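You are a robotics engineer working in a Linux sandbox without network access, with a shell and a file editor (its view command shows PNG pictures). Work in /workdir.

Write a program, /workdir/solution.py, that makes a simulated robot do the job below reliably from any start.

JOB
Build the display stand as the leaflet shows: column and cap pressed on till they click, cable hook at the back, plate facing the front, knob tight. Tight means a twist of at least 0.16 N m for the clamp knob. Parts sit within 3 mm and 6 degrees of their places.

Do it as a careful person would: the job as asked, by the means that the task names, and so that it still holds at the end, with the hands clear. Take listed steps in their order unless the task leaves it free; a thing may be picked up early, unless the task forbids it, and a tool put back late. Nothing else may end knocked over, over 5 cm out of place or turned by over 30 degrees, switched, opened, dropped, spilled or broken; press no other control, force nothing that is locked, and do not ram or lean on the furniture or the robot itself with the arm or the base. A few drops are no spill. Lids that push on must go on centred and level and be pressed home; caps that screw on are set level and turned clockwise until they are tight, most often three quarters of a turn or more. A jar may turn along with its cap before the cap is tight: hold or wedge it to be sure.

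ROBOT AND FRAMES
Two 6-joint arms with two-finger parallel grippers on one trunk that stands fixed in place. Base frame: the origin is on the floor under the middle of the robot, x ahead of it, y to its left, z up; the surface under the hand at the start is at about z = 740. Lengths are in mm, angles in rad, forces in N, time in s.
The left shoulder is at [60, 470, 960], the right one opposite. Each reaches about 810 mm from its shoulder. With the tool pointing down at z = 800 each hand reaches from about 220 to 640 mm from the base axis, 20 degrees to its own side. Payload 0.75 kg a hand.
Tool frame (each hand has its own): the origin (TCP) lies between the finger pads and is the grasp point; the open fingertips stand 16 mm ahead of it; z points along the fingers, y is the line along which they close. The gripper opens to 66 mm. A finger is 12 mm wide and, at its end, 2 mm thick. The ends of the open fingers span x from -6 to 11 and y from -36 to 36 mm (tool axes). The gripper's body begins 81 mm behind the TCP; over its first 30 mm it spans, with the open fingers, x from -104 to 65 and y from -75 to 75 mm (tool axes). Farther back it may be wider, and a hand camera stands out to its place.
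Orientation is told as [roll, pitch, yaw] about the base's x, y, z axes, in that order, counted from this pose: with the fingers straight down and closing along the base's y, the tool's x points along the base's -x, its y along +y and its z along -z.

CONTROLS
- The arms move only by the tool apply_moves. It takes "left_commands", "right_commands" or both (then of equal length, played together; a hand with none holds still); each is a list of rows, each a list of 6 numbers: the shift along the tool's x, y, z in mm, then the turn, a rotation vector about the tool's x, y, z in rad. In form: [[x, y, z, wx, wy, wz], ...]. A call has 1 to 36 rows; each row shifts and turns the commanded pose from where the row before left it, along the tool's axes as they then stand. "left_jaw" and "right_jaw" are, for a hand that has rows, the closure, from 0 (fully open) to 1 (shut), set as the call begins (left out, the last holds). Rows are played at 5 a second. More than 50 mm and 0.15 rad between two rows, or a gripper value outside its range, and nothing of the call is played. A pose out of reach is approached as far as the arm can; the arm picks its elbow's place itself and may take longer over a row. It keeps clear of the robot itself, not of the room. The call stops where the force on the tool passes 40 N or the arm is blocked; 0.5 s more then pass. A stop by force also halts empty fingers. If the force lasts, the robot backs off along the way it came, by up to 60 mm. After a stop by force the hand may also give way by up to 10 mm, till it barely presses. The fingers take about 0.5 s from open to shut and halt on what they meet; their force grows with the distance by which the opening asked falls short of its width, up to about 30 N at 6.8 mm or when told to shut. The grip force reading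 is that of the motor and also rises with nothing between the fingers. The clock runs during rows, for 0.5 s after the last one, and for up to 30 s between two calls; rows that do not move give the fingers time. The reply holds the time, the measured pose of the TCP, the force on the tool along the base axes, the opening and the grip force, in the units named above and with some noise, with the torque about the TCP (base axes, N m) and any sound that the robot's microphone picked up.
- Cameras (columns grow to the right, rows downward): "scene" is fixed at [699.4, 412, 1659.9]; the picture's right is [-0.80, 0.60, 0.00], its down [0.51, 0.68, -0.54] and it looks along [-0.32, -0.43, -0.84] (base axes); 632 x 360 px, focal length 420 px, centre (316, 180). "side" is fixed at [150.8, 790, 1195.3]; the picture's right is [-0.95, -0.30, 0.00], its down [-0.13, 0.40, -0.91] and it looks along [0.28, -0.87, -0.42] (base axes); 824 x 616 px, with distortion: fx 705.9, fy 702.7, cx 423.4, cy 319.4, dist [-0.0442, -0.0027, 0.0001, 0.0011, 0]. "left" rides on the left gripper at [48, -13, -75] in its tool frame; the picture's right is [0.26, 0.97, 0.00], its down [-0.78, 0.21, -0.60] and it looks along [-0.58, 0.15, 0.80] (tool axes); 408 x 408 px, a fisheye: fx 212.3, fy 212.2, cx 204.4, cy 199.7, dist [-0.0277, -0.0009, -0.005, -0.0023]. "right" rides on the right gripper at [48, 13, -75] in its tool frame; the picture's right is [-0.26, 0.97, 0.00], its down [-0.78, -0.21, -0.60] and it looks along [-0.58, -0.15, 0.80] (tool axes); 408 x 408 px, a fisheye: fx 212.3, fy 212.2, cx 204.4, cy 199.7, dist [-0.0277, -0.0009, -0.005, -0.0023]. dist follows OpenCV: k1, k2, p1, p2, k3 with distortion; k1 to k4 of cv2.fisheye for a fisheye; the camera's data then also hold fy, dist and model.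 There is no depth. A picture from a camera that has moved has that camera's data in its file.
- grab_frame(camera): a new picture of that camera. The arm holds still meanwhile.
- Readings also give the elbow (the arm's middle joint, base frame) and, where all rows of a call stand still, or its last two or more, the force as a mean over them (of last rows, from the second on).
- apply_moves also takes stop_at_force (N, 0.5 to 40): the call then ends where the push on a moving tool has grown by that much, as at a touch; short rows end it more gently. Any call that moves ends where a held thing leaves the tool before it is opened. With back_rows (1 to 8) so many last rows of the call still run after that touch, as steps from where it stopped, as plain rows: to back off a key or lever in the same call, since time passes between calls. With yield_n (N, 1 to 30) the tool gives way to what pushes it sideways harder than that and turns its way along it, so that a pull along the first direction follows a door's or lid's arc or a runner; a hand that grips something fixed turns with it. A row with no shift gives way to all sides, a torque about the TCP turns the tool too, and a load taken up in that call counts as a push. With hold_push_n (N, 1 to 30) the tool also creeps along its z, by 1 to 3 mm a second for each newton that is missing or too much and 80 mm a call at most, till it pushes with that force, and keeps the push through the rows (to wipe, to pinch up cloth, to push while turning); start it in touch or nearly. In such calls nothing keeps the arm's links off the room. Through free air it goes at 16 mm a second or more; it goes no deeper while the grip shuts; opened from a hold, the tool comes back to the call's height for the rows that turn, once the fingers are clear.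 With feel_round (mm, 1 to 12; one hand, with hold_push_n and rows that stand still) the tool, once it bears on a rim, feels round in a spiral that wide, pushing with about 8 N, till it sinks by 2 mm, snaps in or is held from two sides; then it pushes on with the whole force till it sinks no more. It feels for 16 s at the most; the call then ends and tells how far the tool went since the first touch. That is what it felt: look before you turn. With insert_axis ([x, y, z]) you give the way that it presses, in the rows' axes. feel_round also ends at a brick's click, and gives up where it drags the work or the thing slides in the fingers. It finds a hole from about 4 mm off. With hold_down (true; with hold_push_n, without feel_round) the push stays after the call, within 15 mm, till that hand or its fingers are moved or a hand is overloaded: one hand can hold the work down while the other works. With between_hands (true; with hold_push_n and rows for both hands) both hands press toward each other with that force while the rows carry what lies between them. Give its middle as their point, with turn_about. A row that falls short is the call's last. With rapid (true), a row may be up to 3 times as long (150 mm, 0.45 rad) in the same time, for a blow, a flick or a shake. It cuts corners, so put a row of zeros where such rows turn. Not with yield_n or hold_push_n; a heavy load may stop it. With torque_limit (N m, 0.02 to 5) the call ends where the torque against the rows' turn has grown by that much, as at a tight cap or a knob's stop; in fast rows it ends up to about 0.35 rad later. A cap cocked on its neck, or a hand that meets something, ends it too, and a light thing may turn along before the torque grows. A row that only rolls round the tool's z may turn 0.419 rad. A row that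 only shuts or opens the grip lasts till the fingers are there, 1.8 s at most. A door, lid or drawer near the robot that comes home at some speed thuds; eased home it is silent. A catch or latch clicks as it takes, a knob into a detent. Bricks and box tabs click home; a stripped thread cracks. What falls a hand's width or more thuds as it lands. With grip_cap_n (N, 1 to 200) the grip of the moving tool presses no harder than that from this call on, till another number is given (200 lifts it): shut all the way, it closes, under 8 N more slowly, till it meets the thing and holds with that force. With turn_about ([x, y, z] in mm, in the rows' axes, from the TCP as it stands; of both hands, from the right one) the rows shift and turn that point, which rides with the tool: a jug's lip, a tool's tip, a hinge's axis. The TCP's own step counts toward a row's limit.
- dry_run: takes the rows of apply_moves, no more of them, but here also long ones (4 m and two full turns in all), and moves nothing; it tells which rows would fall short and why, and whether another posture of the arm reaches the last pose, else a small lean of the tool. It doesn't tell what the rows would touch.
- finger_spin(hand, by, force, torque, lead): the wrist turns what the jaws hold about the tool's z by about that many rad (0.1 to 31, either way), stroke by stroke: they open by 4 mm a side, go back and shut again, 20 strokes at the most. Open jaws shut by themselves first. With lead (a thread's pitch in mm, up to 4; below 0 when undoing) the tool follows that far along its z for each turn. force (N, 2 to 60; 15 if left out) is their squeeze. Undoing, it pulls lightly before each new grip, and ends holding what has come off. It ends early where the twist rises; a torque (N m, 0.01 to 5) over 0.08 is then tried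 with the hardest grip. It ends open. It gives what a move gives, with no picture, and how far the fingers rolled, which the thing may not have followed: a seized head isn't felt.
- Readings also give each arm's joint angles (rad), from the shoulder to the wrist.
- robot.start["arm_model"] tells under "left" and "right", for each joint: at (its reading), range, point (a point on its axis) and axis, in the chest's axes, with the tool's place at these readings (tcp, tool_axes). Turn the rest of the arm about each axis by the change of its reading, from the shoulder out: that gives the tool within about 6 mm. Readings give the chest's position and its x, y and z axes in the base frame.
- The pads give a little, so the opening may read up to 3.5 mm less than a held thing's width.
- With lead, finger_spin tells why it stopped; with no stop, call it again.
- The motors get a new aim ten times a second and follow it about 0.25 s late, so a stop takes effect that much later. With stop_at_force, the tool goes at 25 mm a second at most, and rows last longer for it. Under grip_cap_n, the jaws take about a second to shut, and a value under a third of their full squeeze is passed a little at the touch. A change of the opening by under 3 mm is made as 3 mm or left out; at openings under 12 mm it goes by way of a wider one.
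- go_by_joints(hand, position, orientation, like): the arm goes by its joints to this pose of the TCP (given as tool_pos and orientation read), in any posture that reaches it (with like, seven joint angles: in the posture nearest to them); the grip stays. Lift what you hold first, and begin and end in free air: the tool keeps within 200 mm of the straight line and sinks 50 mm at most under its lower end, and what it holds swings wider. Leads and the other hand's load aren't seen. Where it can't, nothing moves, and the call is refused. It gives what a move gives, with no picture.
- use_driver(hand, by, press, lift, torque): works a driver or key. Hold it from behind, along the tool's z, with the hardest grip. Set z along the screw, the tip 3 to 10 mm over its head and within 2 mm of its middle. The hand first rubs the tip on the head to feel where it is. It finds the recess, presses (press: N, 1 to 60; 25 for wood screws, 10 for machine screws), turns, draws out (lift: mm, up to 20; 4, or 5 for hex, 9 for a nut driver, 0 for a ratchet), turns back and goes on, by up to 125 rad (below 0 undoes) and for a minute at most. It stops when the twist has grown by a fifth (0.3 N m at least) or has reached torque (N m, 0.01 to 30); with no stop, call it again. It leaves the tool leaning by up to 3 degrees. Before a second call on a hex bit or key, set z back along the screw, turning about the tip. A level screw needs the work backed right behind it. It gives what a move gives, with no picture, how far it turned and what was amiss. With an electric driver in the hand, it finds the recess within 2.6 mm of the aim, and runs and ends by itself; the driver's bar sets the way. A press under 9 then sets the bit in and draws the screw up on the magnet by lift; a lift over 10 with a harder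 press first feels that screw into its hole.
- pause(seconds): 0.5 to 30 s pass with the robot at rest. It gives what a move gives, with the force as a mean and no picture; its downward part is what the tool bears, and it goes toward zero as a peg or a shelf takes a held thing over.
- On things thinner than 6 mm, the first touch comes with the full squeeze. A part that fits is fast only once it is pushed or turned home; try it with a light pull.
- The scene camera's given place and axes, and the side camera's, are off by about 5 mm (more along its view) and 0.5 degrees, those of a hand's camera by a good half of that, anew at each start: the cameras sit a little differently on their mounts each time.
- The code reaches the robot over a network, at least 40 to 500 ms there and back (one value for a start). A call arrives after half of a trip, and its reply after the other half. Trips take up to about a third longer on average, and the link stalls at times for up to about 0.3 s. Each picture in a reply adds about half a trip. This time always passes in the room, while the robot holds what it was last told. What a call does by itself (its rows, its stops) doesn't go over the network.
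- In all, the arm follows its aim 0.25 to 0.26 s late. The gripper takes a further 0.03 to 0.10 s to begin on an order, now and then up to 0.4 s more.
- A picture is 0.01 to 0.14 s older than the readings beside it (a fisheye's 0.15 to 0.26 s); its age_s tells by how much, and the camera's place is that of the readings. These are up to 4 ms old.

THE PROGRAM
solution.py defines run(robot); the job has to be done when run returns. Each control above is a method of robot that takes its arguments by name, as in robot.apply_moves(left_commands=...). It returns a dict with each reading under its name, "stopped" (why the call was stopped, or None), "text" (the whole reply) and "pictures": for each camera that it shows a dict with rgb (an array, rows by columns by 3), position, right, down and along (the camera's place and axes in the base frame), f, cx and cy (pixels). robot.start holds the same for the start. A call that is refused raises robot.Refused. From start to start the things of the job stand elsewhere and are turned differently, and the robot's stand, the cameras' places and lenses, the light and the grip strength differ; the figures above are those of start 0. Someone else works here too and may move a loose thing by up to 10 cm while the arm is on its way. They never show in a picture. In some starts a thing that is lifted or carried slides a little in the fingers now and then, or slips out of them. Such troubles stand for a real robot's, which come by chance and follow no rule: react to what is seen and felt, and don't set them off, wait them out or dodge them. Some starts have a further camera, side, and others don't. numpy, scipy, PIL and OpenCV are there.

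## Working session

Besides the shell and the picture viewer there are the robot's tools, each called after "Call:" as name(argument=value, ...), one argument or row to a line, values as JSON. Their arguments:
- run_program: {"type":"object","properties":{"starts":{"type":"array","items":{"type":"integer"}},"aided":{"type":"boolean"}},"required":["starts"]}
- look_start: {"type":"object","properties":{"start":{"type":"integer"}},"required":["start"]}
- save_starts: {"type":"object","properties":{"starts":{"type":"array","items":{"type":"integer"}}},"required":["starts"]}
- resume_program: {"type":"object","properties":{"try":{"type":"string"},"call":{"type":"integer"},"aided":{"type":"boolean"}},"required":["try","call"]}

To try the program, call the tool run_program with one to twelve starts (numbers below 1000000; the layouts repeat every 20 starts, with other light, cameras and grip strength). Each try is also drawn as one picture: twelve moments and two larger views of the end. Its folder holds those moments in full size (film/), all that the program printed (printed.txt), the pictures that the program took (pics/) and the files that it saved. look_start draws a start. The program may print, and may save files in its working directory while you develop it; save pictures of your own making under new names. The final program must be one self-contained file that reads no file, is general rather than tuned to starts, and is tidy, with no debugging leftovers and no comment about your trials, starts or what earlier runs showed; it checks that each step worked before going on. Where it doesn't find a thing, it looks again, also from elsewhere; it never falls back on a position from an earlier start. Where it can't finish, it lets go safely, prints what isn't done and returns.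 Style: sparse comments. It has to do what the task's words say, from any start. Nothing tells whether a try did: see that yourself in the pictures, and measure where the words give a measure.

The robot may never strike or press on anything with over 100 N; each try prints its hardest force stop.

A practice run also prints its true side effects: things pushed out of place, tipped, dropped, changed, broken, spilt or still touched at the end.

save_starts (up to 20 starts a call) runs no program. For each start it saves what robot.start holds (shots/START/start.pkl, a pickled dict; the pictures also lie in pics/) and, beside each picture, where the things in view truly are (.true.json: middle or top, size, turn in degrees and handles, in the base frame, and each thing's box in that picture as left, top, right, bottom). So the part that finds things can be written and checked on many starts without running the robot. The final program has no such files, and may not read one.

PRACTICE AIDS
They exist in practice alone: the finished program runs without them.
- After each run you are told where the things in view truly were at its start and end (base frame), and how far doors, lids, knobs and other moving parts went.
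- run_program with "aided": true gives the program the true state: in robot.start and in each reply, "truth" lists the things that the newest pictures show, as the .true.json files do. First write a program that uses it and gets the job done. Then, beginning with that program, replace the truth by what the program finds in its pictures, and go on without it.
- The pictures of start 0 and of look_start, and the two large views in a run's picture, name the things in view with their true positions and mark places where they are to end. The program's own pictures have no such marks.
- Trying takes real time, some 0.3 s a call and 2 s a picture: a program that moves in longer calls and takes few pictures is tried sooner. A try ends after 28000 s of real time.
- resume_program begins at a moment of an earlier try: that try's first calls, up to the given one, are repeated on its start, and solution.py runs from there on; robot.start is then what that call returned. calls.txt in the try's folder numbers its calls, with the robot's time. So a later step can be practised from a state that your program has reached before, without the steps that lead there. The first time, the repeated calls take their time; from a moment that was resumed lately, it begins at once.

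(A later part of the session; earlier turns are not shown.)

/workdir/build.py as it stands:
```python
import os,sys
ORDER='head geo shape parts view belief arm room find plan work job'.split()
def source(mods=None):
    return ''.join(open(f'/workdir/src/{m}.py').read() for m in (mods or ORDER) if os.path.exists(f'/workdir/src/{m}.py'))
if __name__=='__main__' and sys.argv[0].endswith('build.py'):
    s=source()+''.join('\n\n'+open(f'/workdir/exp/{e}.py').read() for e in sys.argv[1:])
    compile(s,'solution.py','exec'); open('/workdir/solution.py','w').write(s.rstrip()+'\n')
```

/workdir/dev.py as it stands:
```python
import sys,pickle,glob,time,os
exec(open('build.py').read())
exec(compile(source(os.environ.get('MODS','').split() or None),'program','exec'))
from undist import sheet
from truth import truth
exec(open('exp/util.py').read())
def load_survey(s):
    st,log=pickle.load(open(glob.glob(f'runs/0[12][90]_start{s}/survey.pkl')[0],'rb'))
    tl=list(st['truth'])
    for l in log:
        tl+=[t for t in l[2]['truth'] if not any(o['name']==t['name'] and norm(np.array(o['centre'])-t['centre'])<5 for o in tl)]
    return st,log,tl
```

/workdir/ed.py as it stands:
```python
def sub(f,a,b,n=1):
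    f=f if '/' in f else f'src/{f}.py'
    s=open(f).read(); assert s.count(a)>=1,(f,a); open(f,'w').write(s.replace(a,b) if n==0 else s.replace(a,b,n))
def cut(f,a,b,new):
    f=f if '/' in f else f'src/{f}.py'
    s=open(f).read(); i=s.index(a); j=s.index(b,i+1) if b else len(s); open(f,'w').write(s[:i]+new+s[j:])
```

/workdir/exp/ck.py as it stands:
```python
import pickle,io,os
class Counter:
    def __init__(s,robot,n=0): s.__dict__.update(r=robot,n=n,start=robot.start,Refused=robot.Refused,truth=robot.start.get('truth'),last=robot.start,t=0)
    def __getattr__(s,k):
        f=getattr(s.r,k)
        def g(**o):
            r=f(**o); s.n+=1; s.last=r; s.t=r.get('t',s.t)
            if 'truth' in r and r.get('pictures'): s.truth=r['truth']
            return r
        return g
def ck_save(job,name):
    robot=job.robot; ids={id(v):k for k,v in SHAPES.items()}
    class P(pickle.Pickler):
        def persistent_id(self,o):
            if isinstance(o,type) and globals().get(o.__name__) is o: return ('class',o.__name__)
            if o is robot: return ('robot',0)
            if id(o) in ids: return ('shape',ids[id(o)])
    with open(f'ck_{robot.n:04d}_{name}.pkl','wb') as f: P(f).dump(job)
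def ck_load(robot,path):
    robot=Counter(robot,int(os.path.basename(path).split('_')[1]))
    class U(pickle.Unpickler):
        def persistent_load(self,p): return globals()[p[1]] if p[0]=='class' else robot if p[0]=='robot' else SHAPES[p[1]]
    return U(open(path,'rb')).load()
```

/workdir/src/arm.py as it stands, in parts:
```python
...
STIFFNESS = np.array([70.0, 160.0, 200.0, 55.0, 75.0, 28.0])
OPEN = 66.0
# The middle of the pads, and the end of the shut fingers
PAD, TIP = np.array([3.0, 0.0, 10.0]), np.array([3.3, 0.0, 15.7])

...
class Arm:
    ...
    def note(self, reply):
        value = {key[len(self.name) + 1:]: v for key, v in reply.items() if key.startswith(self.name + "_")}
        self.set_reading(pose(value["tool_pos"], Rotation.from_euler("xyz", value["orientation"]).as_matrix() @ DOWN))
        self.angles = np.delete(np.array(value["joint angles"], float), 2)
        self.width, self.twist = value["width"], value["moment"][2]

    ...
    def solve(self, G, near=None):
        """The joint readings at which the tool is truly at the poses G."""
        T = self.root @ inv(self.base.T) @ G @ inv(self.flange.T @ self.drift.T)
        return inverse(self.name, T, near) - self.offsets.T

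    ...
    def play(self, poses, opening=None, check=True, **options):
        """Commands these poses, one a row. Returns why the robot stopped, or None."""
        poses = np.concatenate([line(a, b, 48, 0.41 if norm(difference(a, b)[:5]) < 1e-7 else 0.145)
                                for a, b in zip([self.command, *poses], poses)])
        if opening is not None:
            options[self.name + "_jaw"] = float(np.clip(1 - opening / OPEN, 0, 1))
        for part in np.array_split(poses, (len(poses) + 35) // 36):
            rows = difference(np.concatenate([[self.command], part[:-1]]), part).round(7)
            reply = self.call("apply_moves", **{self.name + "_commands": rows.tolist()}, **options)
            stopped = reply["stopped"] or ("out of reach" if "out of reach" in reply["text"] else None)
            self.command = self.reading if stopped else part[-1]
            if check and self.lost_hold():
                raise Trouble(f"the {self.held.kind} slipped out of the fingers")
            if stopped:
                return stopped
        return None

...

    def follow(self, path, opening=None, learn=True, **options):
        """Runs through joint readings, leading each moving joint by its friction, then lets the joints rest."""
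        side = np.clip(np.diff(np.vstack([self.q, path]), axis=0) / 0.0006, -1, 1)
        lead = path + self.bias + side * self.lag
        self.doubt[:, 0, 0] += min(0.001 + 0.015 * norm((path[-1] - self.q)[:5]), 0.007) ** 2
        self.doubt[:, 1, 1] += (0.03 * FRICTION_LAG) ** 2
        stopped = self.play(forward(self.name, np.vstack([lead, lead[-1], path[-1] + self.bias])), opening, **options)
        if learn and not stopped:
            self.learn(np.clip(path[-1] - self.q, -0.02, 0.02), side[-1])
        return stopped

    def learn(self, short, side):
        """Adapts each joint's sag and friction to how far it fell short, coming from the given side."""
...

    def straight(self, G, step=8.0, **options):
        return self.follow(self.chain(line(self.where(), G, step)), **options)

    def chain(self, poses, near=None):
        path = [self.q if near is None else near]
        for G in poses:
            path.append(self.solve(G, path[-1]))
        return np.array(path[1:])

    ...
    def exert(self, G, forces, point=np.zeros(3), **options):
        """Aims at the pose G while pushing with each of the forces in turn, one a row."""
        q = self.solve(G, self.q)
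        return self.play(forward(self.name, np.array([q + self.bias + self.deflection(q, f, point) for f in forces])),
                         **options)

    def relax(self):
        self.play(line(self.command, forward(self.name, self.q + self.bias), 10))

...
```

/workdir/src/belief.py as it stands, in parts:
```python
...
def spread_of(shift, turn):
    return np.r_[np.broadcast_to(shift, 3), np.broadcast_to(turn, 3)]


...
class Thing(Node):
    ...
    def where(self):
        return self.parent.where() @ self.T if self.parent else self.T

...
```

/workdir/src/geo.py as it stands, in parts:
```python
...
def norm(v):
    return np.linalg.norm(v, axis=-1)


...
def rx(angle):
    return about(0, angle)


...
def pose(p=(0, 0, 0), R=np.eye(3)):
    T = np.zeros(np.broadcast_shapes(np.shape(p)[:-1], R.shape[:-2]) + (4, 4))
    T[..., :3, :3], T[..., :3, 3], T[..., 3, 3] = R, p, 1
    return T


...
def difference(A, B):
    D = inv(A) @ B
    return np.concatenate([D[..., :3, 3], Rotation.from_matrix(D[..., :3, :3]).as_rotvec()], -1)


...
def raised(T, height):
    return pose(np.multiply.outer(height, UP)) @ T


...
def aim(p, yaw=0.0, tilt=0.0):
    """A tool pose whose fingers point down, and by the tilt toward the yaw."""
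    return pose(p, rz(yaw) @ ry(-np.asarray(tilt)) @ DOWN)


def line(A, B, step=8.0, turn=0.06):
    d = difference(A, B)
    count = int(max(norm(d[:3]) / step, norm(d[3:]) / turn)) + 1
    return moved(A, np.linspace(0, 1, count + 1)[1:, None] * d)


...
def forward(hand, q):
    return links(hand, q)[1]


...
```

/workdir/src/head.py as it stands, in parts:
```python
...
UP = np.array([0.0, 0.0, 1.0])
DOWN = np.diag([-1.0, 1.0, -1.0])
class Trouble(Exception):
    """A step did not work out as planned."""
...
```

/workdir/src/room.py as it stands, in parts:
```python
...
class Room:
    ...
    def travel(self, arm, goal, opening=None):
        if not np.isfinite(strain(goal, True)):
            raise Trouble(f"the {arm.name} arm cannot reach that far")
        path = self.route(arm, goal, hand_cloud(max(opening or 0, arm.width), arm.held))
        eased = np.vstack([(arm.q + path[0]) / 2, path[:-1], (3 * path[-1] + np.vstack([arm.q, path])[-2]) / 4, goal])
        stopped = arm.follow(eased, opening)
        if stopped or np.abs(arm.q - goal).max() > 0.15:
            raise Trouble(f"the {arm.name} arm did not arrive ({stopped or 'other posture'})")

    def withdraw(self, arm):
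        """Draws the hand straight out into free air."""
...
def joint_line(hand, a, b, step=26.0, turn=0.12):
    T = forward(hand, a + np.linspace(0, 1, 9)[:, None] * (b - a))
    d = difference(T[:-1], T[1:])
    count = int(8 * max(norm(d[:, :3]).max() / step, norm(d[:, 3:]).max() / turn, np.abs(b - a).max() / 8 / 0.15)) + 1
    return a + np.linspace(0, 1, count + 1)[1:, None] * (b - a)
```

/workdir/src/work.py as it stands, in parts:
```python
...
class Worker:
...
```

```bash
cd /workdir; ls runs | tail -12; ls runs/025_start13 | grep -v "^v0" | head -50; grep -n "" runs/025_start13/printed.txt | awk -F'[][]' '$2>=465 && $2<=510' | cut -c1-230
```

```text
024_start0
024_start16
024_start2
024_start9
025_start13
025_start14
025_start16
025_start19
025_start2
025_start3
025_start5
025_start7
calls.txt
ck_0026_column.pkl
ck_0045_column.pkl
ck_0054_column.pkl
ck_0085_column.pkl
ck_0087_boot.pkl
ck_0096_boot.pkl
ck_0107_boot.pkl
ck_0109_clip.pkl
ck_0119_clip.pkl
ck_0127_clip.pkl
ck_0139_clip.pkl
ck_0154_clip.pkl
ck_0156_spacer.pkl
ck_0167_spacer.pkl
ck_0178_spacer.pkl
ck_0180_spacer.pkl
ck_0190_spacer.pkl
ck_0201_spacer.pkl
ck_0203_arm.pkl
ck_0214_arm.pkl
ck_0217_arm.pkl
ck_0228_arm.pkl
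ck_0231_washer.pkl
ck_0240_washer.pkl
ck_0251_washer.pkl
ck_0260_washer.pkl
ck_0262_plate.pkl
ck_0272_plate.pkl
ck_0280_plate.pkl
ck_0288_plate.pkl
ck_0299_plate.pkl
ck_0306_plate.pkl
ck_0317_plate.pkl
ck_0330_plate.pkl
ck_0332_cap.pkl
ck_0341_cap.pkl
ck_0355_cap.pkl
ck_0362_cap.pkl
ck_0391_cap.pkl
ck_0405_cap.pkl
ck_0421_cap.pkl
ck_0436_cap.pkl
ck_0451_cap.pkl
ck_0466_cap.pkl
ck_0483_cap.pkl
ck_0501_cap.pkl
ck_0521_cap.pkl
ck_0541_cap.pkl
ck_0545_cap.pkl
657:[465]     withdraw left
658:[466] == cap real 4789 sim 1137
659:[467]         learn l short [-16.  20.   2. -17.  20.   6.] side [-1. -1.  1. -1.  1.  1.] bias [ 14.  10. -12.  -4.   5.  11.] lag [4. 9. 5. 3. 2. 4.]
660:[468]         learn r short [-10. -10.   2.   6.   0.  -5.] side [ 1.  1. -1. -1. -1. -1.] bias [ -3.   1. -11.  -4.   9.  -1.] lag [ 5. 10.  8.  2.  2.  4.]
661:[469]     refit foot 0.88 moved [0.0 -0.0 -0.1 0.0 0.0 -0.3]
662:[469]     seen on post cap 0.66 (-0.2,-0.1,193.6 y-0.2 t0.6) true[390.0, -108.0, 963.0] y15 t0 mine[ 397. -105.  964.]
663:[469]   press_with_tips cap
664:[469]   reach right cap at (397.3,-104.9,955.4 y14.3 t0.7) tilt 34 q [ 1.01  0.21  1.68 -0.61  0.89  0.97] true[390.0, -108.0, 963.0] y15 t0 mine[ 397. -105.  964.]
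665:[470]         learn r short [ 2. -1.  3.  9. -4. -8.] side [ 1.  1. -1. -1.  1.  1.] bias [-1.  1. -8.  2.  7. -6.] lag [ 5. 10.  8.  2.  2.  4.]
666:[471]     refit foot 0.91 moved [0.0 0.1 0.0 -0.0 -0.0 -0.0]
667:[472]         learn r short [ -3.  10. -14.   8.   3. -11.] side [-1.  1.  1.  1. -1. -1.] bias [ -3.   7. -17.   5.   8. -10.] lag [ 5. 10.  7.  3.  2.  4.]
668:[473]     refit foot 0.91 moved [-0.2 0.1 0.1 -0.0 0.0 0.1]
669:[474]         learn r short [ -0.  -0.  -2.   7.  -4. -10.] side [-1.  1. -1.  1. -1. -1.] bias [ -3.   7. -18.   7.   7. -13.] lag [ 5. 10.  7.  3.  2.  4.]
670:[474]     settle 1.4 in 1 calls [0.2 -1.4 0.4 0.4 -0.1 0.3]
671:[476]     exert 10 d [0.4 2.6 6. ] F [-3.5, -3.3, 17.1]
672:[477]     exert 15 d [-2.4  4.3  5.7] F [-5.4, -4.7, 23.1]
673:[478]     exert 19 d [-2.6  4.6  5.6] F [-4.3, -3.5, 30.7]
674:[479]     exert 22 d [-2.5  4.5  5.7] F [-5.7, -5.3, 33.3]
675:[480]     exert 25 d [-2.5  4.4  5.7] F [-4.4, -3.9, 37.6]
676:[481]    >> stopped in row 2 (right hand): the force on the tool passed its limit at 44 N (the readings are from after the stop); the commanded pose is now the measured one
677:[481]     exert 28 d [-2.6  5.5  6.2] F [0.5, 0.5, 0.6]
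678:[482]     withdraw right
679:[483] == cap real 4912 sim 1173
680:[484]         learn r short [ 6. -7. 17. -4. -5. 12.] side [-1. -1.  1.  1. -1. -1.] bias [ 2.  0. -3.  5.  3. -6.] lag [ 5. 10.  7.  3.  2.  4.]
681:[485]     refit foot 0.89 moved [0.2 -0.2 0.0 -0.0 0.0 -0.0]
682:[485]     seen on post cap 0.64 (-0.1,0.0,193.7 y-0.2 t0.5) true[390.0, -107.0, 963.0] y15 t0 mine[ 397. -105.  965.]
683:[485]   press_with_tips cap
684:[485]   reach right cap at (397.3,-104.6,955.6 y14.4 t0.5) tilt 1 q [ 0.85  0.5   1.11 -0.09  1.56  2.13] true[390.0, -107.0, 963.0] y15 t0 mine[ 397. -105.  965.]
685:[486]         learn r short [-0. -2.  2. -5. -9.  9.] side [-1.  1. -1.  1.  1.  1.] bias [ 2. -1. -2.  2. -3. -1.] lag [ 5. 10.  7.  3.  2.  4.]
686:[487]     refit foot 0.86 moved [-0.0 0.1 -0.0 0.0 -0.0 0.1]
687:[488]         learn r short [-0. -7.  5. -4.  6.  1.] side [ 0.4 -1.   1.  -1.  -1.   1. ] bias [ 2. -6.  2. -0.  0. -0.] lag [ 5. 11.  8.  3.  2.  4.]
688:[489]     refit foot 0.88 moved [-0.0 0.1 0.1 0.0 0.0 -0.1]
689:[490]         learn r short [-2. -6.  6.  1. -1.  0.] side [-1. -1.  1. -0. -1. -1.] bias [ 0. -9.  4. -0. -0. -0.] lag [ 5. 11.  8.  3.  2.  4.]
690:[490]     settle 1.6 in 1 calls [1.3 0.6 1.4 0.1 0.2 -0.3]
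691:[492]     exert 10 d [-2.2  1.5  3.6] F [0.0, 2.4, 16.6]
692:[493]     exert 15 d [-4.4  3.2  3.2] F [-1.9, -1.3, 20.6]
693:[494]     exert 19 d [-4.3  3.1  3.3] F [-4.4, -3.3, 23.8]
694:[495]     exert 22 d [-4.3  3.1  3.2] F [-1.9, -1.5, 31.6]
695:[496]     exert 25 d [-4.3  3.   3.4] F [-3.8, -3.3, 31.6]
696:[497]     exert 28 d [-4.2  2.9  3.4] F [-1.2, -0.4, 40.3]
697:[498]     exert 31 d [-4.4  3.   3.6] F [-0.5, -0.2, 3.8]
698:[499]     exert 34 d [-4.4  3.1  3.6] F [-3.0, -2.8, 6.4]
699:[500]     withdraw right
700:[501] == cap real 5025 sim 1209
701:[502]         learn r short [-16.  20.  15.  20.   5. -18.] side [ 1.  1.  1. -1. -1. -1.] bias [-14.   8.  17.  12.   3. -11.] lag [ 5. 12.  8.  3.  2.  4.]
702:[503]     refit foot 0.87 moved [-0.1 -0.2 -0.1 -0.0 -0.0 0.1]
703:[503]     seen on post cap 0.55 (-0.1,0.0,193.9 y-0.1 t0.0) true[390.0, -107.0, 963.0] y15 t0 mine[ 397. -105.  965.]
704:[503]   press_with_tips cap
705:[503]   reach right cap at (396.9,-104.9,955.8 y14.6 t0.0) tilt 34 q [ 0.63  0.34  1.49  0.52  1.18 -1.43] true[390.0, -107.0, 963.0] y15 t0 mine[ 397. -105.  965.]
706:[504]         learn r short [ 20.  20.  -1. -20.  -6.  20.] side [-1.  1.  1.  1. -1. -1.] bias [ 4. 25. 16.  0. -1.  1.] lag [ 5. 13.  8.  2.  2.  4.]
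707:[505]     refit foot 0.82 moved [-0.1 0.3 0.0 -0.0 -0.0 -0.1]
708:[506]         learn r short [  3.  20.   0. -20.   0.  20.] side [ 1.  1.  1. -1. -1.  1.] bias [ 6. 39. 17. -9. -1.  9.] lag [ 5. 13.  8.  3.  2.  4.]
709:[507]     refit foot 0.80 moved [0.1 -0.0 -0.1 0.0 -0.0 0.0]
710:[508]         learn r short [  1.  20.   5. -20.  -3.  10.] side [ 1.  1. -1. -1.  1.  1.] bias [  7.  40.  19. -15.  -2.  13.] lag [ 5. 13.  7.  3.  2.  4.]
711:[509]         learn r short [  0.  20.   2. -20.   1.   5.] side [ 1.  1.  1. -1. -1.  1.] bias [  7.  40.  20. -21.  -2.  14.] lag [ 5. 13.  7.  3.  2.  5.]
712:[510]         learn r short [  0.  20.   1. -20.  -2.   5.] side [ 0.7  1.   1.  -1.   1.   1. ] bias [  7.  40.  21. -26.  -2.  16.] lag [ 5. 14.  8.  3.  2.  5.]
713:[510]     settle 11.7 in 3 calls [-14.1 2.8 -17.5 1.7 -1.8 -1.2]
```

```bash
cd /workdir; sed -n 470,505p runs/025_start13/calls.txt | cut -c1-300; cat ld.py; cat t13.py
```

```text
470 1151.9 s apply_moves
471 1152.3 s grab_frame
472 1156.3 s apply_moves
473 1156.7 s grab_frame
474 1159.5 s apply_moves
475 1161.6 s apply_moves
476 1162.9 s apply_moves
477 1164.1 s apply_moves
478 1165.4 s apply_moves
479 1166.6 s apply_moves
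480 1167.9 s apply_moves
481 1169.2 s apply_moves
482 1170.3 s apply_moves
483 1173.3 s apply_moves
484 1175.8 s apply_moves
485 1176.2 s grab_frame
486 1183.4 s apply_moves
487 1183.7 s grab_frame
488 1187.1 s apply_moves
489 1187.5 s grab_frame
490 1190.4 s apply_moves
491 1192.5 s apply_moves
492 1193.8 s apply_moves
493 1195.0 s apply_moves
494 1196.3 s apply_moves
495 1197.6 s apply_moves
496 1198.8 s apply_moves
497 1200.1 s apply_moves
498 1201.9 s apply_moves
499 1203.2 s apply_moves
500 1205.4 s apply_moves
501 1208.6 s apply_moves
502 1212.8 s apply_moves
503 1213.2 s grab_frame
504 1220.7 s apply_moves
505 1221.0 s grab_frame
import os; os.environ['OPENBLAS_NUM_THREADS']='1'
exec(open('dev.py').read()); exec(open('exp/ck.py').read())
class Fake:
    start={}; Refused=KeyError
def load(path): return ck_load(Fake(),glob.glob(path)[0])
import os; os.environ['OPENBLAS_NUM_THREADS']='1'
exec(open('t11.py').read().replace("if __name__=='__main__'","if 0"))
st=pickle.load(open('shots/0/start.pkl','rb'))
class Sim(Job):
    def __init__(s,n,shift=None):
        class Rb: start=st; Refused=KeyError
        super().__init__(Rb); sc=s.scene; s.out=[]; s.extra=[]
        L=pickle.load(open(f'lay/{n}.pkl','rb')); sc.board.T=L[0][1]
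        for k,T in L[1:]: sc.things.append(Thing(s.belief,k,T,np.zeros(6)))
        sc.furnish(); s.check=os.environ.get('ROUTE')
        for a in s.arms:
            s.jump(a,posture(a,*PARK)); a.straight=lambda G,*x,a=a,**k: s.jump(a,a.chain(line(a.where(),G))[-1])
    def jump(s,arm,q): arm.angles=q; arm.reading=forward(arm.name,q)
    def go(s,arm,q,opening=None):
        for a,g,o in ((arm.partner,posture(arm.partner,*PARK),None),(arm,q,opening)):
            if s.check and norm(a.q-g)>0.1:
                try: s.scene.route(a,g,hand_cloud(max(o or 0,a.width),a.held))
                except Trouble:
                    s.fail=(a,a.q,g,o,a.width)
                    if s.check=='stop': raise KeyboardInterrupt
                    raise
            s.jump(a,g)
        if opening is not None: arm.width=opening
    def pick(s,arm,part,tool,width):
        G=part.T@tool; s.go(arm,arm.solve(backed(G,APPROACH)),min(width+SLACK,OPEN)); s.jump(arm,arm.solve(raised(G,LIFT),arm.q))
        s.out.append(f'{part.kind[:4]}:{arm.name[0]}t{np.degrees(tilt(G)):.0f}e{arm.solve(G)[2]:.1f}')
        part.parent=arm; part.T=inv(tool); arm.held=part; arm.width=arm.held_width=width-1.5; s.planner.tried=[]; s.mishaps=0
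    def put(s,arm,S):
        p=arm.held; s.go(arm,arm.solve(raised(S,LIFT)@inv(p.T))); s.jump(arm,arm.solve(S@inv(p.T),arm.q)); p.parent=None; p.T=S; s.let_go(arm); s.extra.append((p.kind,S)); s.out.append('PUT')
    def rake(s,arm,part,tool,pull):
        s.out.append(f'RAKE:{arm.name[0]}t{np.degrees(tilt(part.T@tool)):.0f}e{arm.solve(part.T@tool)[2]:.1f} {pull.round()}'); part.T=pose(pull)@part.T; s.extra.append((part.kind,part.T))
    def drag(s,arm,foot,tool,path):
        m=path[-1][:3,3]-path[0][:3,3]
        s.out.append(f'DRAG:{arm.name[0]}{norm(m):.0f}dir{np.degrees(wrap(np.arctan2(m[1],m[0])-heading(foot.T))):.0f}t{np.degrees(tilt(tool)):.0f}')
        foot.T=path[-1]; s.extra.append(('foot',foot.T))
    def install(s,step,arm,seat,low):
        p,base=arm.held,s.part(step.base); G=raised(base.where()@seat,step.entry+HOVER)@inv(p.T); s.go(arm,arm.solve(G))
        s.out[-1]+=f'>{s.planner.choose_seat(step,arm)[0]:.1f}t{np.degrees(tilt(G)):.0f}e{arm.q[2]:.1f}l{low:.0f}'
        s.jump(arm,arm.solve(raised(base.where()@seat,low)@inv(p.T),arm.q))
        step.part,p.parent,arm.held=p,base,None; p.rest_at(step.rest); s.let_go(arm)
    def let_go(s,arm):
        arm.held=None; arm.width=min(arm.width+SLACK+2,OPEN); s.scene.withdraw(arm)
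    def secure(s,step):
        arm,q=s.planner.choose_view(step.part); s.go(arm,q,OPEN); return True
    def recover(s,t): s.out.append(f'[{t}]'); s.mishaps+=1
    def find_again(s,t): raise Defeat('unreachable '+t.kind)
def sim(n,job=None):
    job=job or Sim(n); t0=time.time(); import io
    with contextlib.redirect_stdout(io.StringIO()):
        try: job.build()
        except Defeat as e: job.out.append(f'DEFEAT {e}')
    print(n,' '.join(job.out),f'({time.time()-t0:.0f}s)',flush=True)
    return draw(pickle.load(open(f'lay/{n}.pkl','rb')),str(n),job.extra)
if __name__=='__main__':
    for s in map(int,sys.argv[1:]): cv2.imwrite(f'pics/plan{s:02d}.png',sim(s))
```

```bash
cd /workdir; grep -rh "joints allow" runs/*/printed.txt | cut -c1-400 | sed 's/[0-9.]\+/N/g' | sort | uniq -c | sort -rn | head -20; grep -rh ">>" runs/02*/printed.txt | sed 's/[0-9.]\+/N/g' | cut -c1-260| sort | uniq -c | sort -rn | head -30; grep -rh "stops so far" runs/*/printed.txt | tail -3
```

```text
    224    >> apply_moves left joints allow a turn about the tool's z of: [N, -N]
    163    >> apply_moves right joints allow a turn about the tool's z of: [N, -N]
      1 left joints allow a turn about the tool's z of: [N, -N]
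      1 dict_keys(['stopped', 'text', 't', 'left_tool_pos', 'left_orientation', 'left_force', 'left_mean force', 'left_moment', 'left_width', 'left_grasp_force', 'left_joint angles', 'left_elbow', 'right_tool_pos', 'right_orientation', 'right_force', 'right_mean force', 'right_moment', 'right_width', 'right_grasp_force', 'right_joint angles', 'right_elbow', "left joints allow a turn about the tool's z of"
     24 [N]    >> left hand out of reach, approached as far as the arm can: row N (row N: the arm is stretched; short by N mm and N rad)
     23 [N]    >> left hand out of reach, approached as far as the arm can: row N (row N: joint N at its end (N is at the shoulder); short by N mm and N rad)
     20 [N]    >> heard: snap
     11 [N]    >> stopped in row N (right hand): the force on the tool passed its limit at N N (the readings are from after the stop); the commanded pose is now the measured one
     10 [N]    >> stopped in row N (left hand): it sank and bears again, or is held from two sides; the commanded pose is now the measured one
      9 [N]    >> stopped in row N (right hand): it sank and bears again, or is held from two sides; the commanded pose is now the measured one
      7 [N]    >> the left tool went since the first touch: [-N, N, -N]
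      7 [N]    >> stopped in row N (right hand): the torque grew by the amount asked; the commanded pose is now the measured one
      6 [N]    >> the right tool went since the first touch: [-N, -N, -N]
      6 [N]    >> stopped in row N (left hand): the force on the tool passed its limit at N N (the readings are from after the stop); the commanded pose is now the measured one
      3 [N]    >> the right tool went since the first touch: [N, N, -N]
      3 [N]    >> the right tool went since the first touch: [-N, N, -N]
      3 [N]    >> the left tool went since the first touch: [N, N, -N]
      3 [N]    >> heard: thud
      2 [N]    >> the right tool went since the first touch: [N, -N, -N]
      2 [N]    >> the left wrist leant on something, up to N N
      2 [N]    >> the left tool went since the first touch: [-N, -N, -N]
      2 [N]    >> stopped in row N (left hand): the held thing left the tool; the commanded pose is now the measured one
      1 [N]    >> the left tool went since the first touch: [N, -N, -N]
      1 [N]    >> stopped in row N (left hand): the arm was blocked (hand on something outside); the commanded pose is now the measured one
      1 [N]    >> right hand out of reach, approached as far as the arm can: row N (row N: the arm would meet the other arm; short by N mm and N rad)
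      1 [N]    >> left hand out of reach, approached as far as the arm can: row N (row N: the arm would meet the robot's body; short by N mm and N rad)
      1 [N]    >> heard: pop
   >> apply_moves stops so far: 1, the hardest at 44 N
   >> apply_moves stops so far: 1, the hardest at 44 N
   >> apply_moves stops so far: 1, the hardest at 44 N
```

```bash
cd /workdir; cat > exp/e20.py <<'EOF'
def run(robot):
    w=Worker(robot); arm=w.arms[0]
    oc=arm.call
    def call(c,**o):
        r=oc(c,**o); print(c,'stopped',r['stopped'],'| F',r['left_force'],'| cmd-read',(difference(arm.command,arm.reading)*spread_of(1,57.3)).round(1)); 
        for l in r['text'].split('\n'):
            if not l.startswith(('t:','left_','right_','chest')): print('     ',l)
        return r
    arm.call=call
    P=aim([360,400,800],0,0)
    arm.follow(joint_line('left',arm.q,arm.solve(P)),0)
    arm.follow(arm.solve(P)[None]); 
    G=aim([360,400,755],0,0)
    arm.straight(G,learn=False)
    for f in (10,20,24,26,27,28,29,30,31,32,34,36):
        print('f',f); s=arm.exert(G,[-f*UP]*2,TIP)
    arm.relax()
    arm.straight(P,learn=False); print('short',(1e3*(arm.solve(P)-arm.q)).round())
    arm.straight(P,learn=False); print('short',(1e3*(arm.solve(P)-arm.q)).round())
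    # spoil the sync on purpose
    arm.command=arm.command@pose([10,0,5],rx(0.03))
    arm.straight(P,learn=False); print('short spoiled',(1e3*(arm.solve(P)-arm.q)).round())
    T=arm.command
    r=arm.call('go_by_joints',hand='left',position=T[:3,3].tolist(),orientation=Rotation.from_matrix(T[:3,:3]@DOWN).as_euler('xyz').tolist(),like=np.insert(arm.angles,2,0).tolist())
    print(r['t'],'short after go',(1e3*(arm.solve(P)-arm.q)).round())
    arm.straight(raised(P,30),learn=False); print('short',(1e3*(arm.solve(raised(P,30))-arm.q)).round())
    arm.straight(P,learn=False); print('short',(1e3*(arm.solve(P)-arm.q)).round())
EOF
python3 build.py util e20
```

```text
(no output)
```

Call:
run_program(
  starts=[0],
  aided=true,
)

```text
start 0: the program ran to its end; ended at 33 s after 22 calls; force stops 5, the hardest at 44 N; side effects: none; picture: runs/027_start0/film.png
truly, at the start (base frame, mm): display stand foot middle [402.0, -68.0, 776.0], turned -7.0 degrees; column boot middle [535.0, 130.0, 758.0], turned -90.0 degrees; cable clip middle [433.0, 117.0, 755.0], turned -69.0 degrees; height spacer middle [416.0, 352.0, 757.0], turned 164.0 degrees; height spacer middle [306.0, 333.0, 757.0], turned -41.0 degrees; stand arm middle [398.0, -435.0, 779.0], turned -146.0 degrees; swivel washer middle [535.0, -325.0, 758.0], turned -90.0 degrees; mounting plate middle [512.0, -230.0, 799.0], turned -90.0 degrees; stand column middle [540.0, 230.0, 848.0], turned -90.0 degrees; clamp knob middle [437.0, -308.0, 756.0], turned 61.0 degrees; column cap middle [356.0, 153.0, 757.0], turned 5.0 degrees; cream parts board middle [445.0, -40.0, 774.0], turned -90.0 degrees; display stand leaflet middle [715.0, -40.0, 873.0], turned -90.0 degrees
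truly, at the end (base frame, mm): display stand foot middle [402.0, -68.0, 776.0], turned -7.0 degrees; column boot middle [535.0, 130.0, 758.0], turned -90.0 degrees; cable clip middle [433.0, 117.0, 755.0], turned -69.0 degrees; height spacer middle [416.0, 352.0, 757.0], turned 164.0 degrees; height spacer middle [306.0, 333.0, 757.0], turned -41.0 degrees; stand arm middle [398.0, -435.0, 779.0], turned -146.0 degrees; swivel washer middle [535.0, -325.0, 758.0], turned -90.0 degrees; mounting plate middle [512.0, -230.0, 799.0], turned -90.0 degrees; stand column middle [540.0, 230.0, 848.0], turned -90.0 degrees; clamp knob middle [437.0, -308.0, 756.0], turned 61.0 degrees; column cap middle [356.0, 153.0, 757.0], turned 5.0 degrees; orange cloth middle [654.0, 427.0, 766.0], its own corners [[540.0, 469.0, 741.0], [680.0, 443.0, 741.0], [796.0, 349.0, 741.0], [598.0, 468.0, 800.0]], 19% lying open; cream parts board middle [445.0, -40.0, 774.0], turned -90.0 degrees; display stand leaflet middle [715.0, -40.0, 873.0], turned -90.0 degrees
pose is now the measured one | F [0.5, -0.6, 4.7] | cmd-read [ 0.   0.   0.   0.2 -0.   0.1]
      left joints allow a turn about the tool's z of: [3.316, -2.793]
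      stops so far: 4, the hardest at 44 N
      stopped in row 2 (left hand): the force on the tool passed its limit at 44 N (the readings are from after the stop); the commanded pose is now the measured one
f 36
apply_moves stopped stopped in row 2 (left hand): the force on the tool passed its limit at 42 N (the readings are from after the stop); the commanded pose is now the measured one | F [0.6, -0.6, 4.7] | cmd-read [ 0.   0.   0.  -0.   0.1 -0. ]
      left joints allow a turn about the tool's z of: [3.316, -2.793]
      stops so far: 5, the hardest at 44 N
      stopped in row 2 (left hand): the force on the tool passed its limit at 42 N (the readings are from after the stop); the commanded pose is now the measured one
apply_moves stopped None | F [1.4, -2.7, -0.4] | cmd-read [ 0.1  1.3  0.  -0.2  0.1  0.2]
      left joints allow a turn about the tool's z of: [3.316, -2.793]
      stops so far: 5, the hardest at 44 N
apply_moves stopped None | F [-0.1, 0.0, 0.3] | cmd-read [ -2.1   4.3 -42.3  -0.1   0.3  -0.8]
      left joints allow a turn about the tool's z of: [3.316, -2.793]
      stops so far: 5, the hardest at 44 N
short [15.  2. -7.  9. -4. -3.]
apply_moves stopped None | F [-0.1, -0.4, -0.6] | cmd-read [ 0.8  0.8  2.2 -0.   0.6 -0.1]
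      left joints allow a turn about the tool's z of: [3.316, -2.793]
      stops so far: 5, the hardest at 44 N
short [12. -1. -5.  8. -4. -2.]
apply_moves stopped None | F [-0.9, 0.6, 0.8] | cmd-read [-21.2  -0.5 -11.   -3.3  -0.3   0.2]
      left joints allow a turn about the tool's z of: [3.316, -2.793]
      stops so far: 5, the hardest at 44 N
short spoiled [ -2.  -1.  39.  55. -42. -47.]
go_by_joints stopped None | F [1.4, -2.0, 0.4] | cmd-read [ 1.3 -0.8  2.5 -0.1  0.4  0.3]
      stops so far: 5, the hardest at 44 N
29.4 short after go [ 4. -1. -7. 12. -1. -5.]
apply_moves stopped None | F [3.6, -0.9, -1.3] | cmd-read [  2.9   0.1 -24.8  -0.3   0.7   0.3]
      left joints allow a turn about the tool's z of: [3.316, -2.793]
      stops so far: 5, the hardest at 44 N
short [  4.  -6. -12.  13.   4.  -5.]
apply_moves stopped None | F [1.3, -1.0, -0.7] | cmd-read [ 4.7 -0.4 35.  -0.1  1.   0.1]
      left joints allow a turn about the tool's z of: [3.316, -2.793]
      stops so far: 5, the hardest at 44 N
short [  5.  -6. -14.  10.   1.  -6.]
```

```bash
cd /workdir; grep -v "joints allow\|stops so far" runs/027_start0/printed.txt | cut -c1-260 | head -60; cat runs/027_start0/calls.txt
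```

```text
apply_moves stopped None | F [3.0, -1.0, -2.1] | cmd-read [-45.1 235.3 255.1   1.6  -0.6  -0.2]
apply_moves stopped None | F [2.0, -0.8, -1.2] | cmd-read [ 0.2 -2.8 -1.3  0.7 -0.  -0.6]
apply_moves stopped None | F [-3.0, 0.4, 5.2] | cmd-read [ 2.  -3.5 45.7  0.4  0.6  0.5]
f 10
apply_moves stopped None | F [-2.0, 1.5, 13.2] | cmd-read [ 2.2 -4.7  0.5  0.7  0.6  0.1]
f 20
apply_moves stopped None | F [-3.7, 0.7, 26.1] | cmd-read [-4.7 -6.1 -6.3  1.  -0.9  0.1]
f 24
apply_moves stopped None | F [-2.8, 1.5, 33.4] | cmd-read [-11.3  -7.6 -13.3   1.4  -2.3   0. ]
f 26
apply_moves stopped None | F [-2.2, 1.4, 36.1] | cmd-read [-13.9  -8.2 -16.    1.5  -2.9   0. ]
f 27
apply_moves stopped None | F [-3.6, 0.5, 39.4] | cmd-read [-15.2  -8.5 -17.4   1.6  -3.2   0. ]
f 28
apply_moves stopped stopped in row 2 (left hand): the force on the tool passed its limit at 40 N (the readings are from after the stop); the commanded pose is now the measured one | F [1.6, -0.4, -0.8] | cmd-read [-16.1 -10.5 -18.5   1.7  -3.6   0.3]
      stopped in row 2 (left hand): the force on the tool passed its limit at 40 N (the readings are from after the stop); the commanded pose is now the measured one
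f 29
apply_moves stopped None | F [-0.4, -6.8, 36.1] | cmd-read [-0.4  1.3  0.1 -0.6 -0.1  0. ]
f 30
apply_moves stopped stopped in row 2 (left hand): the force on the tool passed its limit at 40 N (the readings are from after the stop); the commanded pose is now the measured one | F [-0.7, -0.9, 4.3] | cmd-read [-17.4 -10.3 -20.    1.1  -4.    0.4]
      stopped in row 2 (left hand): the force on the tool passed its limit at 40 N (the readings are from after the stop); the commanded pose is now the measured one
f 31
apply_moves stopped None | F [-1.2, -6.2, 36.9] | cmd-read [-0.1  0.5  0.2 -0.1  0.  -0. ]
f 32
apply_moves stopped stopped in row 2 (left hand): the force on the tool passed its limit at 40 N (the readings are from after the stop); the commanded pose is now the measured one | F [-0.2, -2.2, 4.5] | cmd-read [-18.6 -10.6 -21.5   1.1  -4.3   0.5]
      stopped in row 2 (left hand): the force on the tool passed its limit at 40 N (the readings are from after the stop); the commanded pose is now the measured one
f 34
apply_moves stopped stopped in row 2 (left hand): the force on the tool passed its limit at 44 N (the readings are from after the stop); the commanded pose is now the measured one | F [0.5, -0.6, 4.7] | cmd-read [ 0.   0.   0.   0.2 -0.   0.1]
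      stopped in row 2 (left hand): the force on the tool passed its limit at 44 N (the readings are from after the stop); the commanded pose is now the measured one
f 36
apply_moves stopped stopped in row 2 (left hand): the force on the tool passed its limit at 42 N (the readings are from after the stop); the commanded pose is now the measured one | F [0.6, -0.6, 4.7] | cmd-read [ 0.   0.   0.  -0.   0.1 -0. ]
      stopped in row 2 (left hand): the force on the tool passed its limit at 42 N (the readings are from after the stop); the commanded pose is now the measured one
apply_moves stopped None | F [1.4, -2.7, -0.4] | cmd-read [ 0.1  1.3  0.  -0.2  0.1  0.2]
apply_moves stopped None | F [-0.1, 0.0, 0.3] | cmd-read [ -2.1   4.3 -42.3  -0.1   0.3  -0.8]
short [15.  2. -7.  9. -4. -3.]
apply_moves stopped None | F [-0.1, -0.4, -0.6] | cmd-read [ 0.8  0.8  2.2 -0.   0.6 -0.1]
short [12. -1. -5.  8. -4. -2.]
apply_moves stopped None | F [-0.9, 0.6, 0.8] | cmd-read [-21.2  -0.5 -11.   -3.3  -0.3   0.2]
short spoiled [ -2.  -1.  39.  55. -42. -47.]
go_by_joints stopped None | F [1.4, -2.0, 0.4] | cmd-read [ 1.3 -0.8  2.5 -0.1  0.4  0.3]
29.4 short after go [ 4. -1. -7. 12. -1. -5.]
apply_moves stopped None | F [3.6, -0.9, -1.3] | cmd-read [  2.9   0.1 -24.8  -0.3   0.7   0.3]
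short [  4.  -6. -12.  13.   4.  -5.]
apply_moves stopped None | F [1.3, -1.0, -0.7] | cmd-read [ 4.7 -0.4 35.  -0.1  1.   0.1]
short [  5.  -6. -14.  10.   1.  -6.]
1 5.4 s apply_moves
2 6.7 s apply_moves
3 9.0 s apply_moves
4 10.1 s apply_moves
5 11.2 s apply_moves
6 12.3 s apply_moves
7 13.3 s apply_moves
8 14.4 s apply_moves
9 15.6 s apply_moves
10 16.7 s apply_moves
11 18.0 s apply_moves
12 19.1 s apply_moves
13 20.2 s apply_moves
14 21.5 s apply_moves
15 22.7 s apply_moves
16 23.6 s apply_moves
17 25.9 s apply_moves
18 27.1 s apply_moves
19 28.4 s apply_moves
20 29.4 s go_by_joints
21 31.2 s apply_moves
22 33.1 s apply_moves
```

```bash
cd /workdir; python3 - <<'EOF'
from ed import *
sub('arm','''        self.width, self.twist = value["width"], value["moment"][2]''','''        self.width, self.force, self.twist = value["width"], norm(value["force"]), value["moment"][2]''')
sub('arm','''        stopped = self.play(forward(self.name, np.vstack([lead, lead[-1], path[-1] + self.bias])), opening, **options)
        if learn and not stopped:
            self.learn(np.clip(path[-1] - self.q, -0.02, 0.02), side[-1])
        return stopped
''','''        stopped = self.play(forward(self.name, np.vstack([lead, lead[-1], path[-1] + self.bias])), opening)
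        if stopped and stopped != OUT_OF_REACH:
            raise Trouble(f"the {self.name} hand met something")
        if learn and not stopped and self.force < 10 and np.abs(path[-1] - self.q).max() < 0.04:
            self.learn(np.clip(path[-1] - self.q, -0.02, 0.02), side[-1])
        return stopped

    def renew_command(self):
        """Gives the commanded pose outright: rows only add to it, and the robot changes it under overload."""
        angles = Rotation.from_matrix(self.command[:3, :3] @ DOWN).as_euler("xyz")
        with contextlib.suppress(self.robot.Refused):
            self.call("go_by_joints", hand=self.name, position=self.command[:3, 3].tolist(),
                      orientation=angles.tolist(), like=np.insert(self.angles, 2, 0).tolist())
''')
sub('arm','def follow(self, path, opening=None, learn=True, **options):','def follow(self, path, opening=None, learn=True):')
sub('arm','''("out of reach" if "out of reach" in reply["text"] else None)''','''(OUT_OF_REACH if OUT_OF_REACH in reply["text"] else None)''')
sub('arm','''OPEN = 66.0
''','''OPEN = 66.0
OUT_OF_REACH = "out of reach"
''')
sub('arm','''    def straight(self, G, step=8.0, **options):
        return self.follow(self.chain(line(self.where(), G, step)), **options)''','''    def straight(self, G, step=8.0, learn=True):
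        return self.follow(self.chain(line(self.where(), G, step)), learn=learn)''')
sub('room','''        stopped = arm.follow(eased, opening)
        if stopped or np.abs(arm.q - goal).max() > 0.15:
            raise Trouble(f"the {arm.name} arm did not arrive ({stopped or 'other posture'})")''','''        stopped = arm.follow(eased, opening)
        if stopped or np.abs(arm.q - goal).max() > 0.15:
            raise Trouble(f"the {arm.name} arm did not arrive ({stopped or 'other posture'})")
        if np.abs(arm.q - goal).max() > 0.025:
            arm.renew_command()''')
EOF
grep -n "short" runs/025_start16/printed.txt | awk '{print}' | grep -c "20\."; grep -c "short" runs/025_start16/printed.txt; grep -v " learn " runs/025_start19/printed.txt | tail -40 | cut -c1-220
```

```text
27
194
[63]     refit foot 0.83 moved [0.0 -0.0 -0.0 0.0 0.0 -0.1]
[63]      on seat [3.4 -5.7 54.8 -0.5 -0.7 0.5]
[66]     settle 2.6 in 3 calls [-1.2 0.4 -1.2 -0.5 0.3 0.5]
[67]     refit column 0.77 moved [-0.2 0.1 -0.1 0.0 0.2 -0.0]
[67]     refit foot 0.84 moved [0.1 -0.1 -0.0 0.0 0.0 -0.1]
[67]      on seat [0.8 -2.2 51.5 -0.8 -0.1 0.0]
[70]     settle 2.4 in 3 calls [0.3 -0.3 -0.6 -0.4 0.4 0.7]
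[72]     refit column 0.79 moved [0.2 -0.1 0.0 -0.0 -0.1 -0.0]
[72]      on seat [0.2 -0.3 34.3 -0.2 0.0 0.1]
[74]     exert 10 d [-0.3 -0.3  1.3] F [-0.7, 1.4, 11.1]
[75]     exert 15 d [-0.2 -0.1  1.2] F [3.1, -4.0, 18.0]
[76]    >> heard: snap
[76]     exert 19 d [0.1 0.1 0.5] F [2.5, -1.6, 21.3]
[79]     grip 50 -> 49.6
[79]     withdraw left
[80] == column real 898 sim 176
[82]     refit foot 0.90 moved [0.3 0.5 -0.0 -0.0 -0.0 -0.1]
[82]     seen on post column 0.65 (-0.0,-0.0,14.0 y-0.0 t0.0) true[516.0, -55.0, 862.0] y-242 t0 mine[517. -60. 862.]
The column is on.
[82] == boot real 910 sim 179
Trouble: neither hand can get at the boot.
[82] == boot real 910 sim 179
Trouble: neither hand can get at the boot.
[82] == boot real 911 sim 179
Trouble: neither hand can get at the boot.
[82] == boot real 911 sim 179
Trouble: neither hand can get at the boot.
[82] == boot real 912 sim 179
Trouble: neither hand can get at the boot.
[82] == boot real 912 sim 179
Trouble: neither hand can get at the boot.
[82] == boot real 913 sim 179
Trouble: neither hand can get at the boot.
[82] == boot real 914 sim 179
Trouble: neither hand can get at the boot.
[82] == boot real 914 sim 179
Trouble: neither hand can get at the boot.
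[82] == boot real 915 sim 179
Trouble: neither hand can get at the boot.
STOPPED: too many troubles
```

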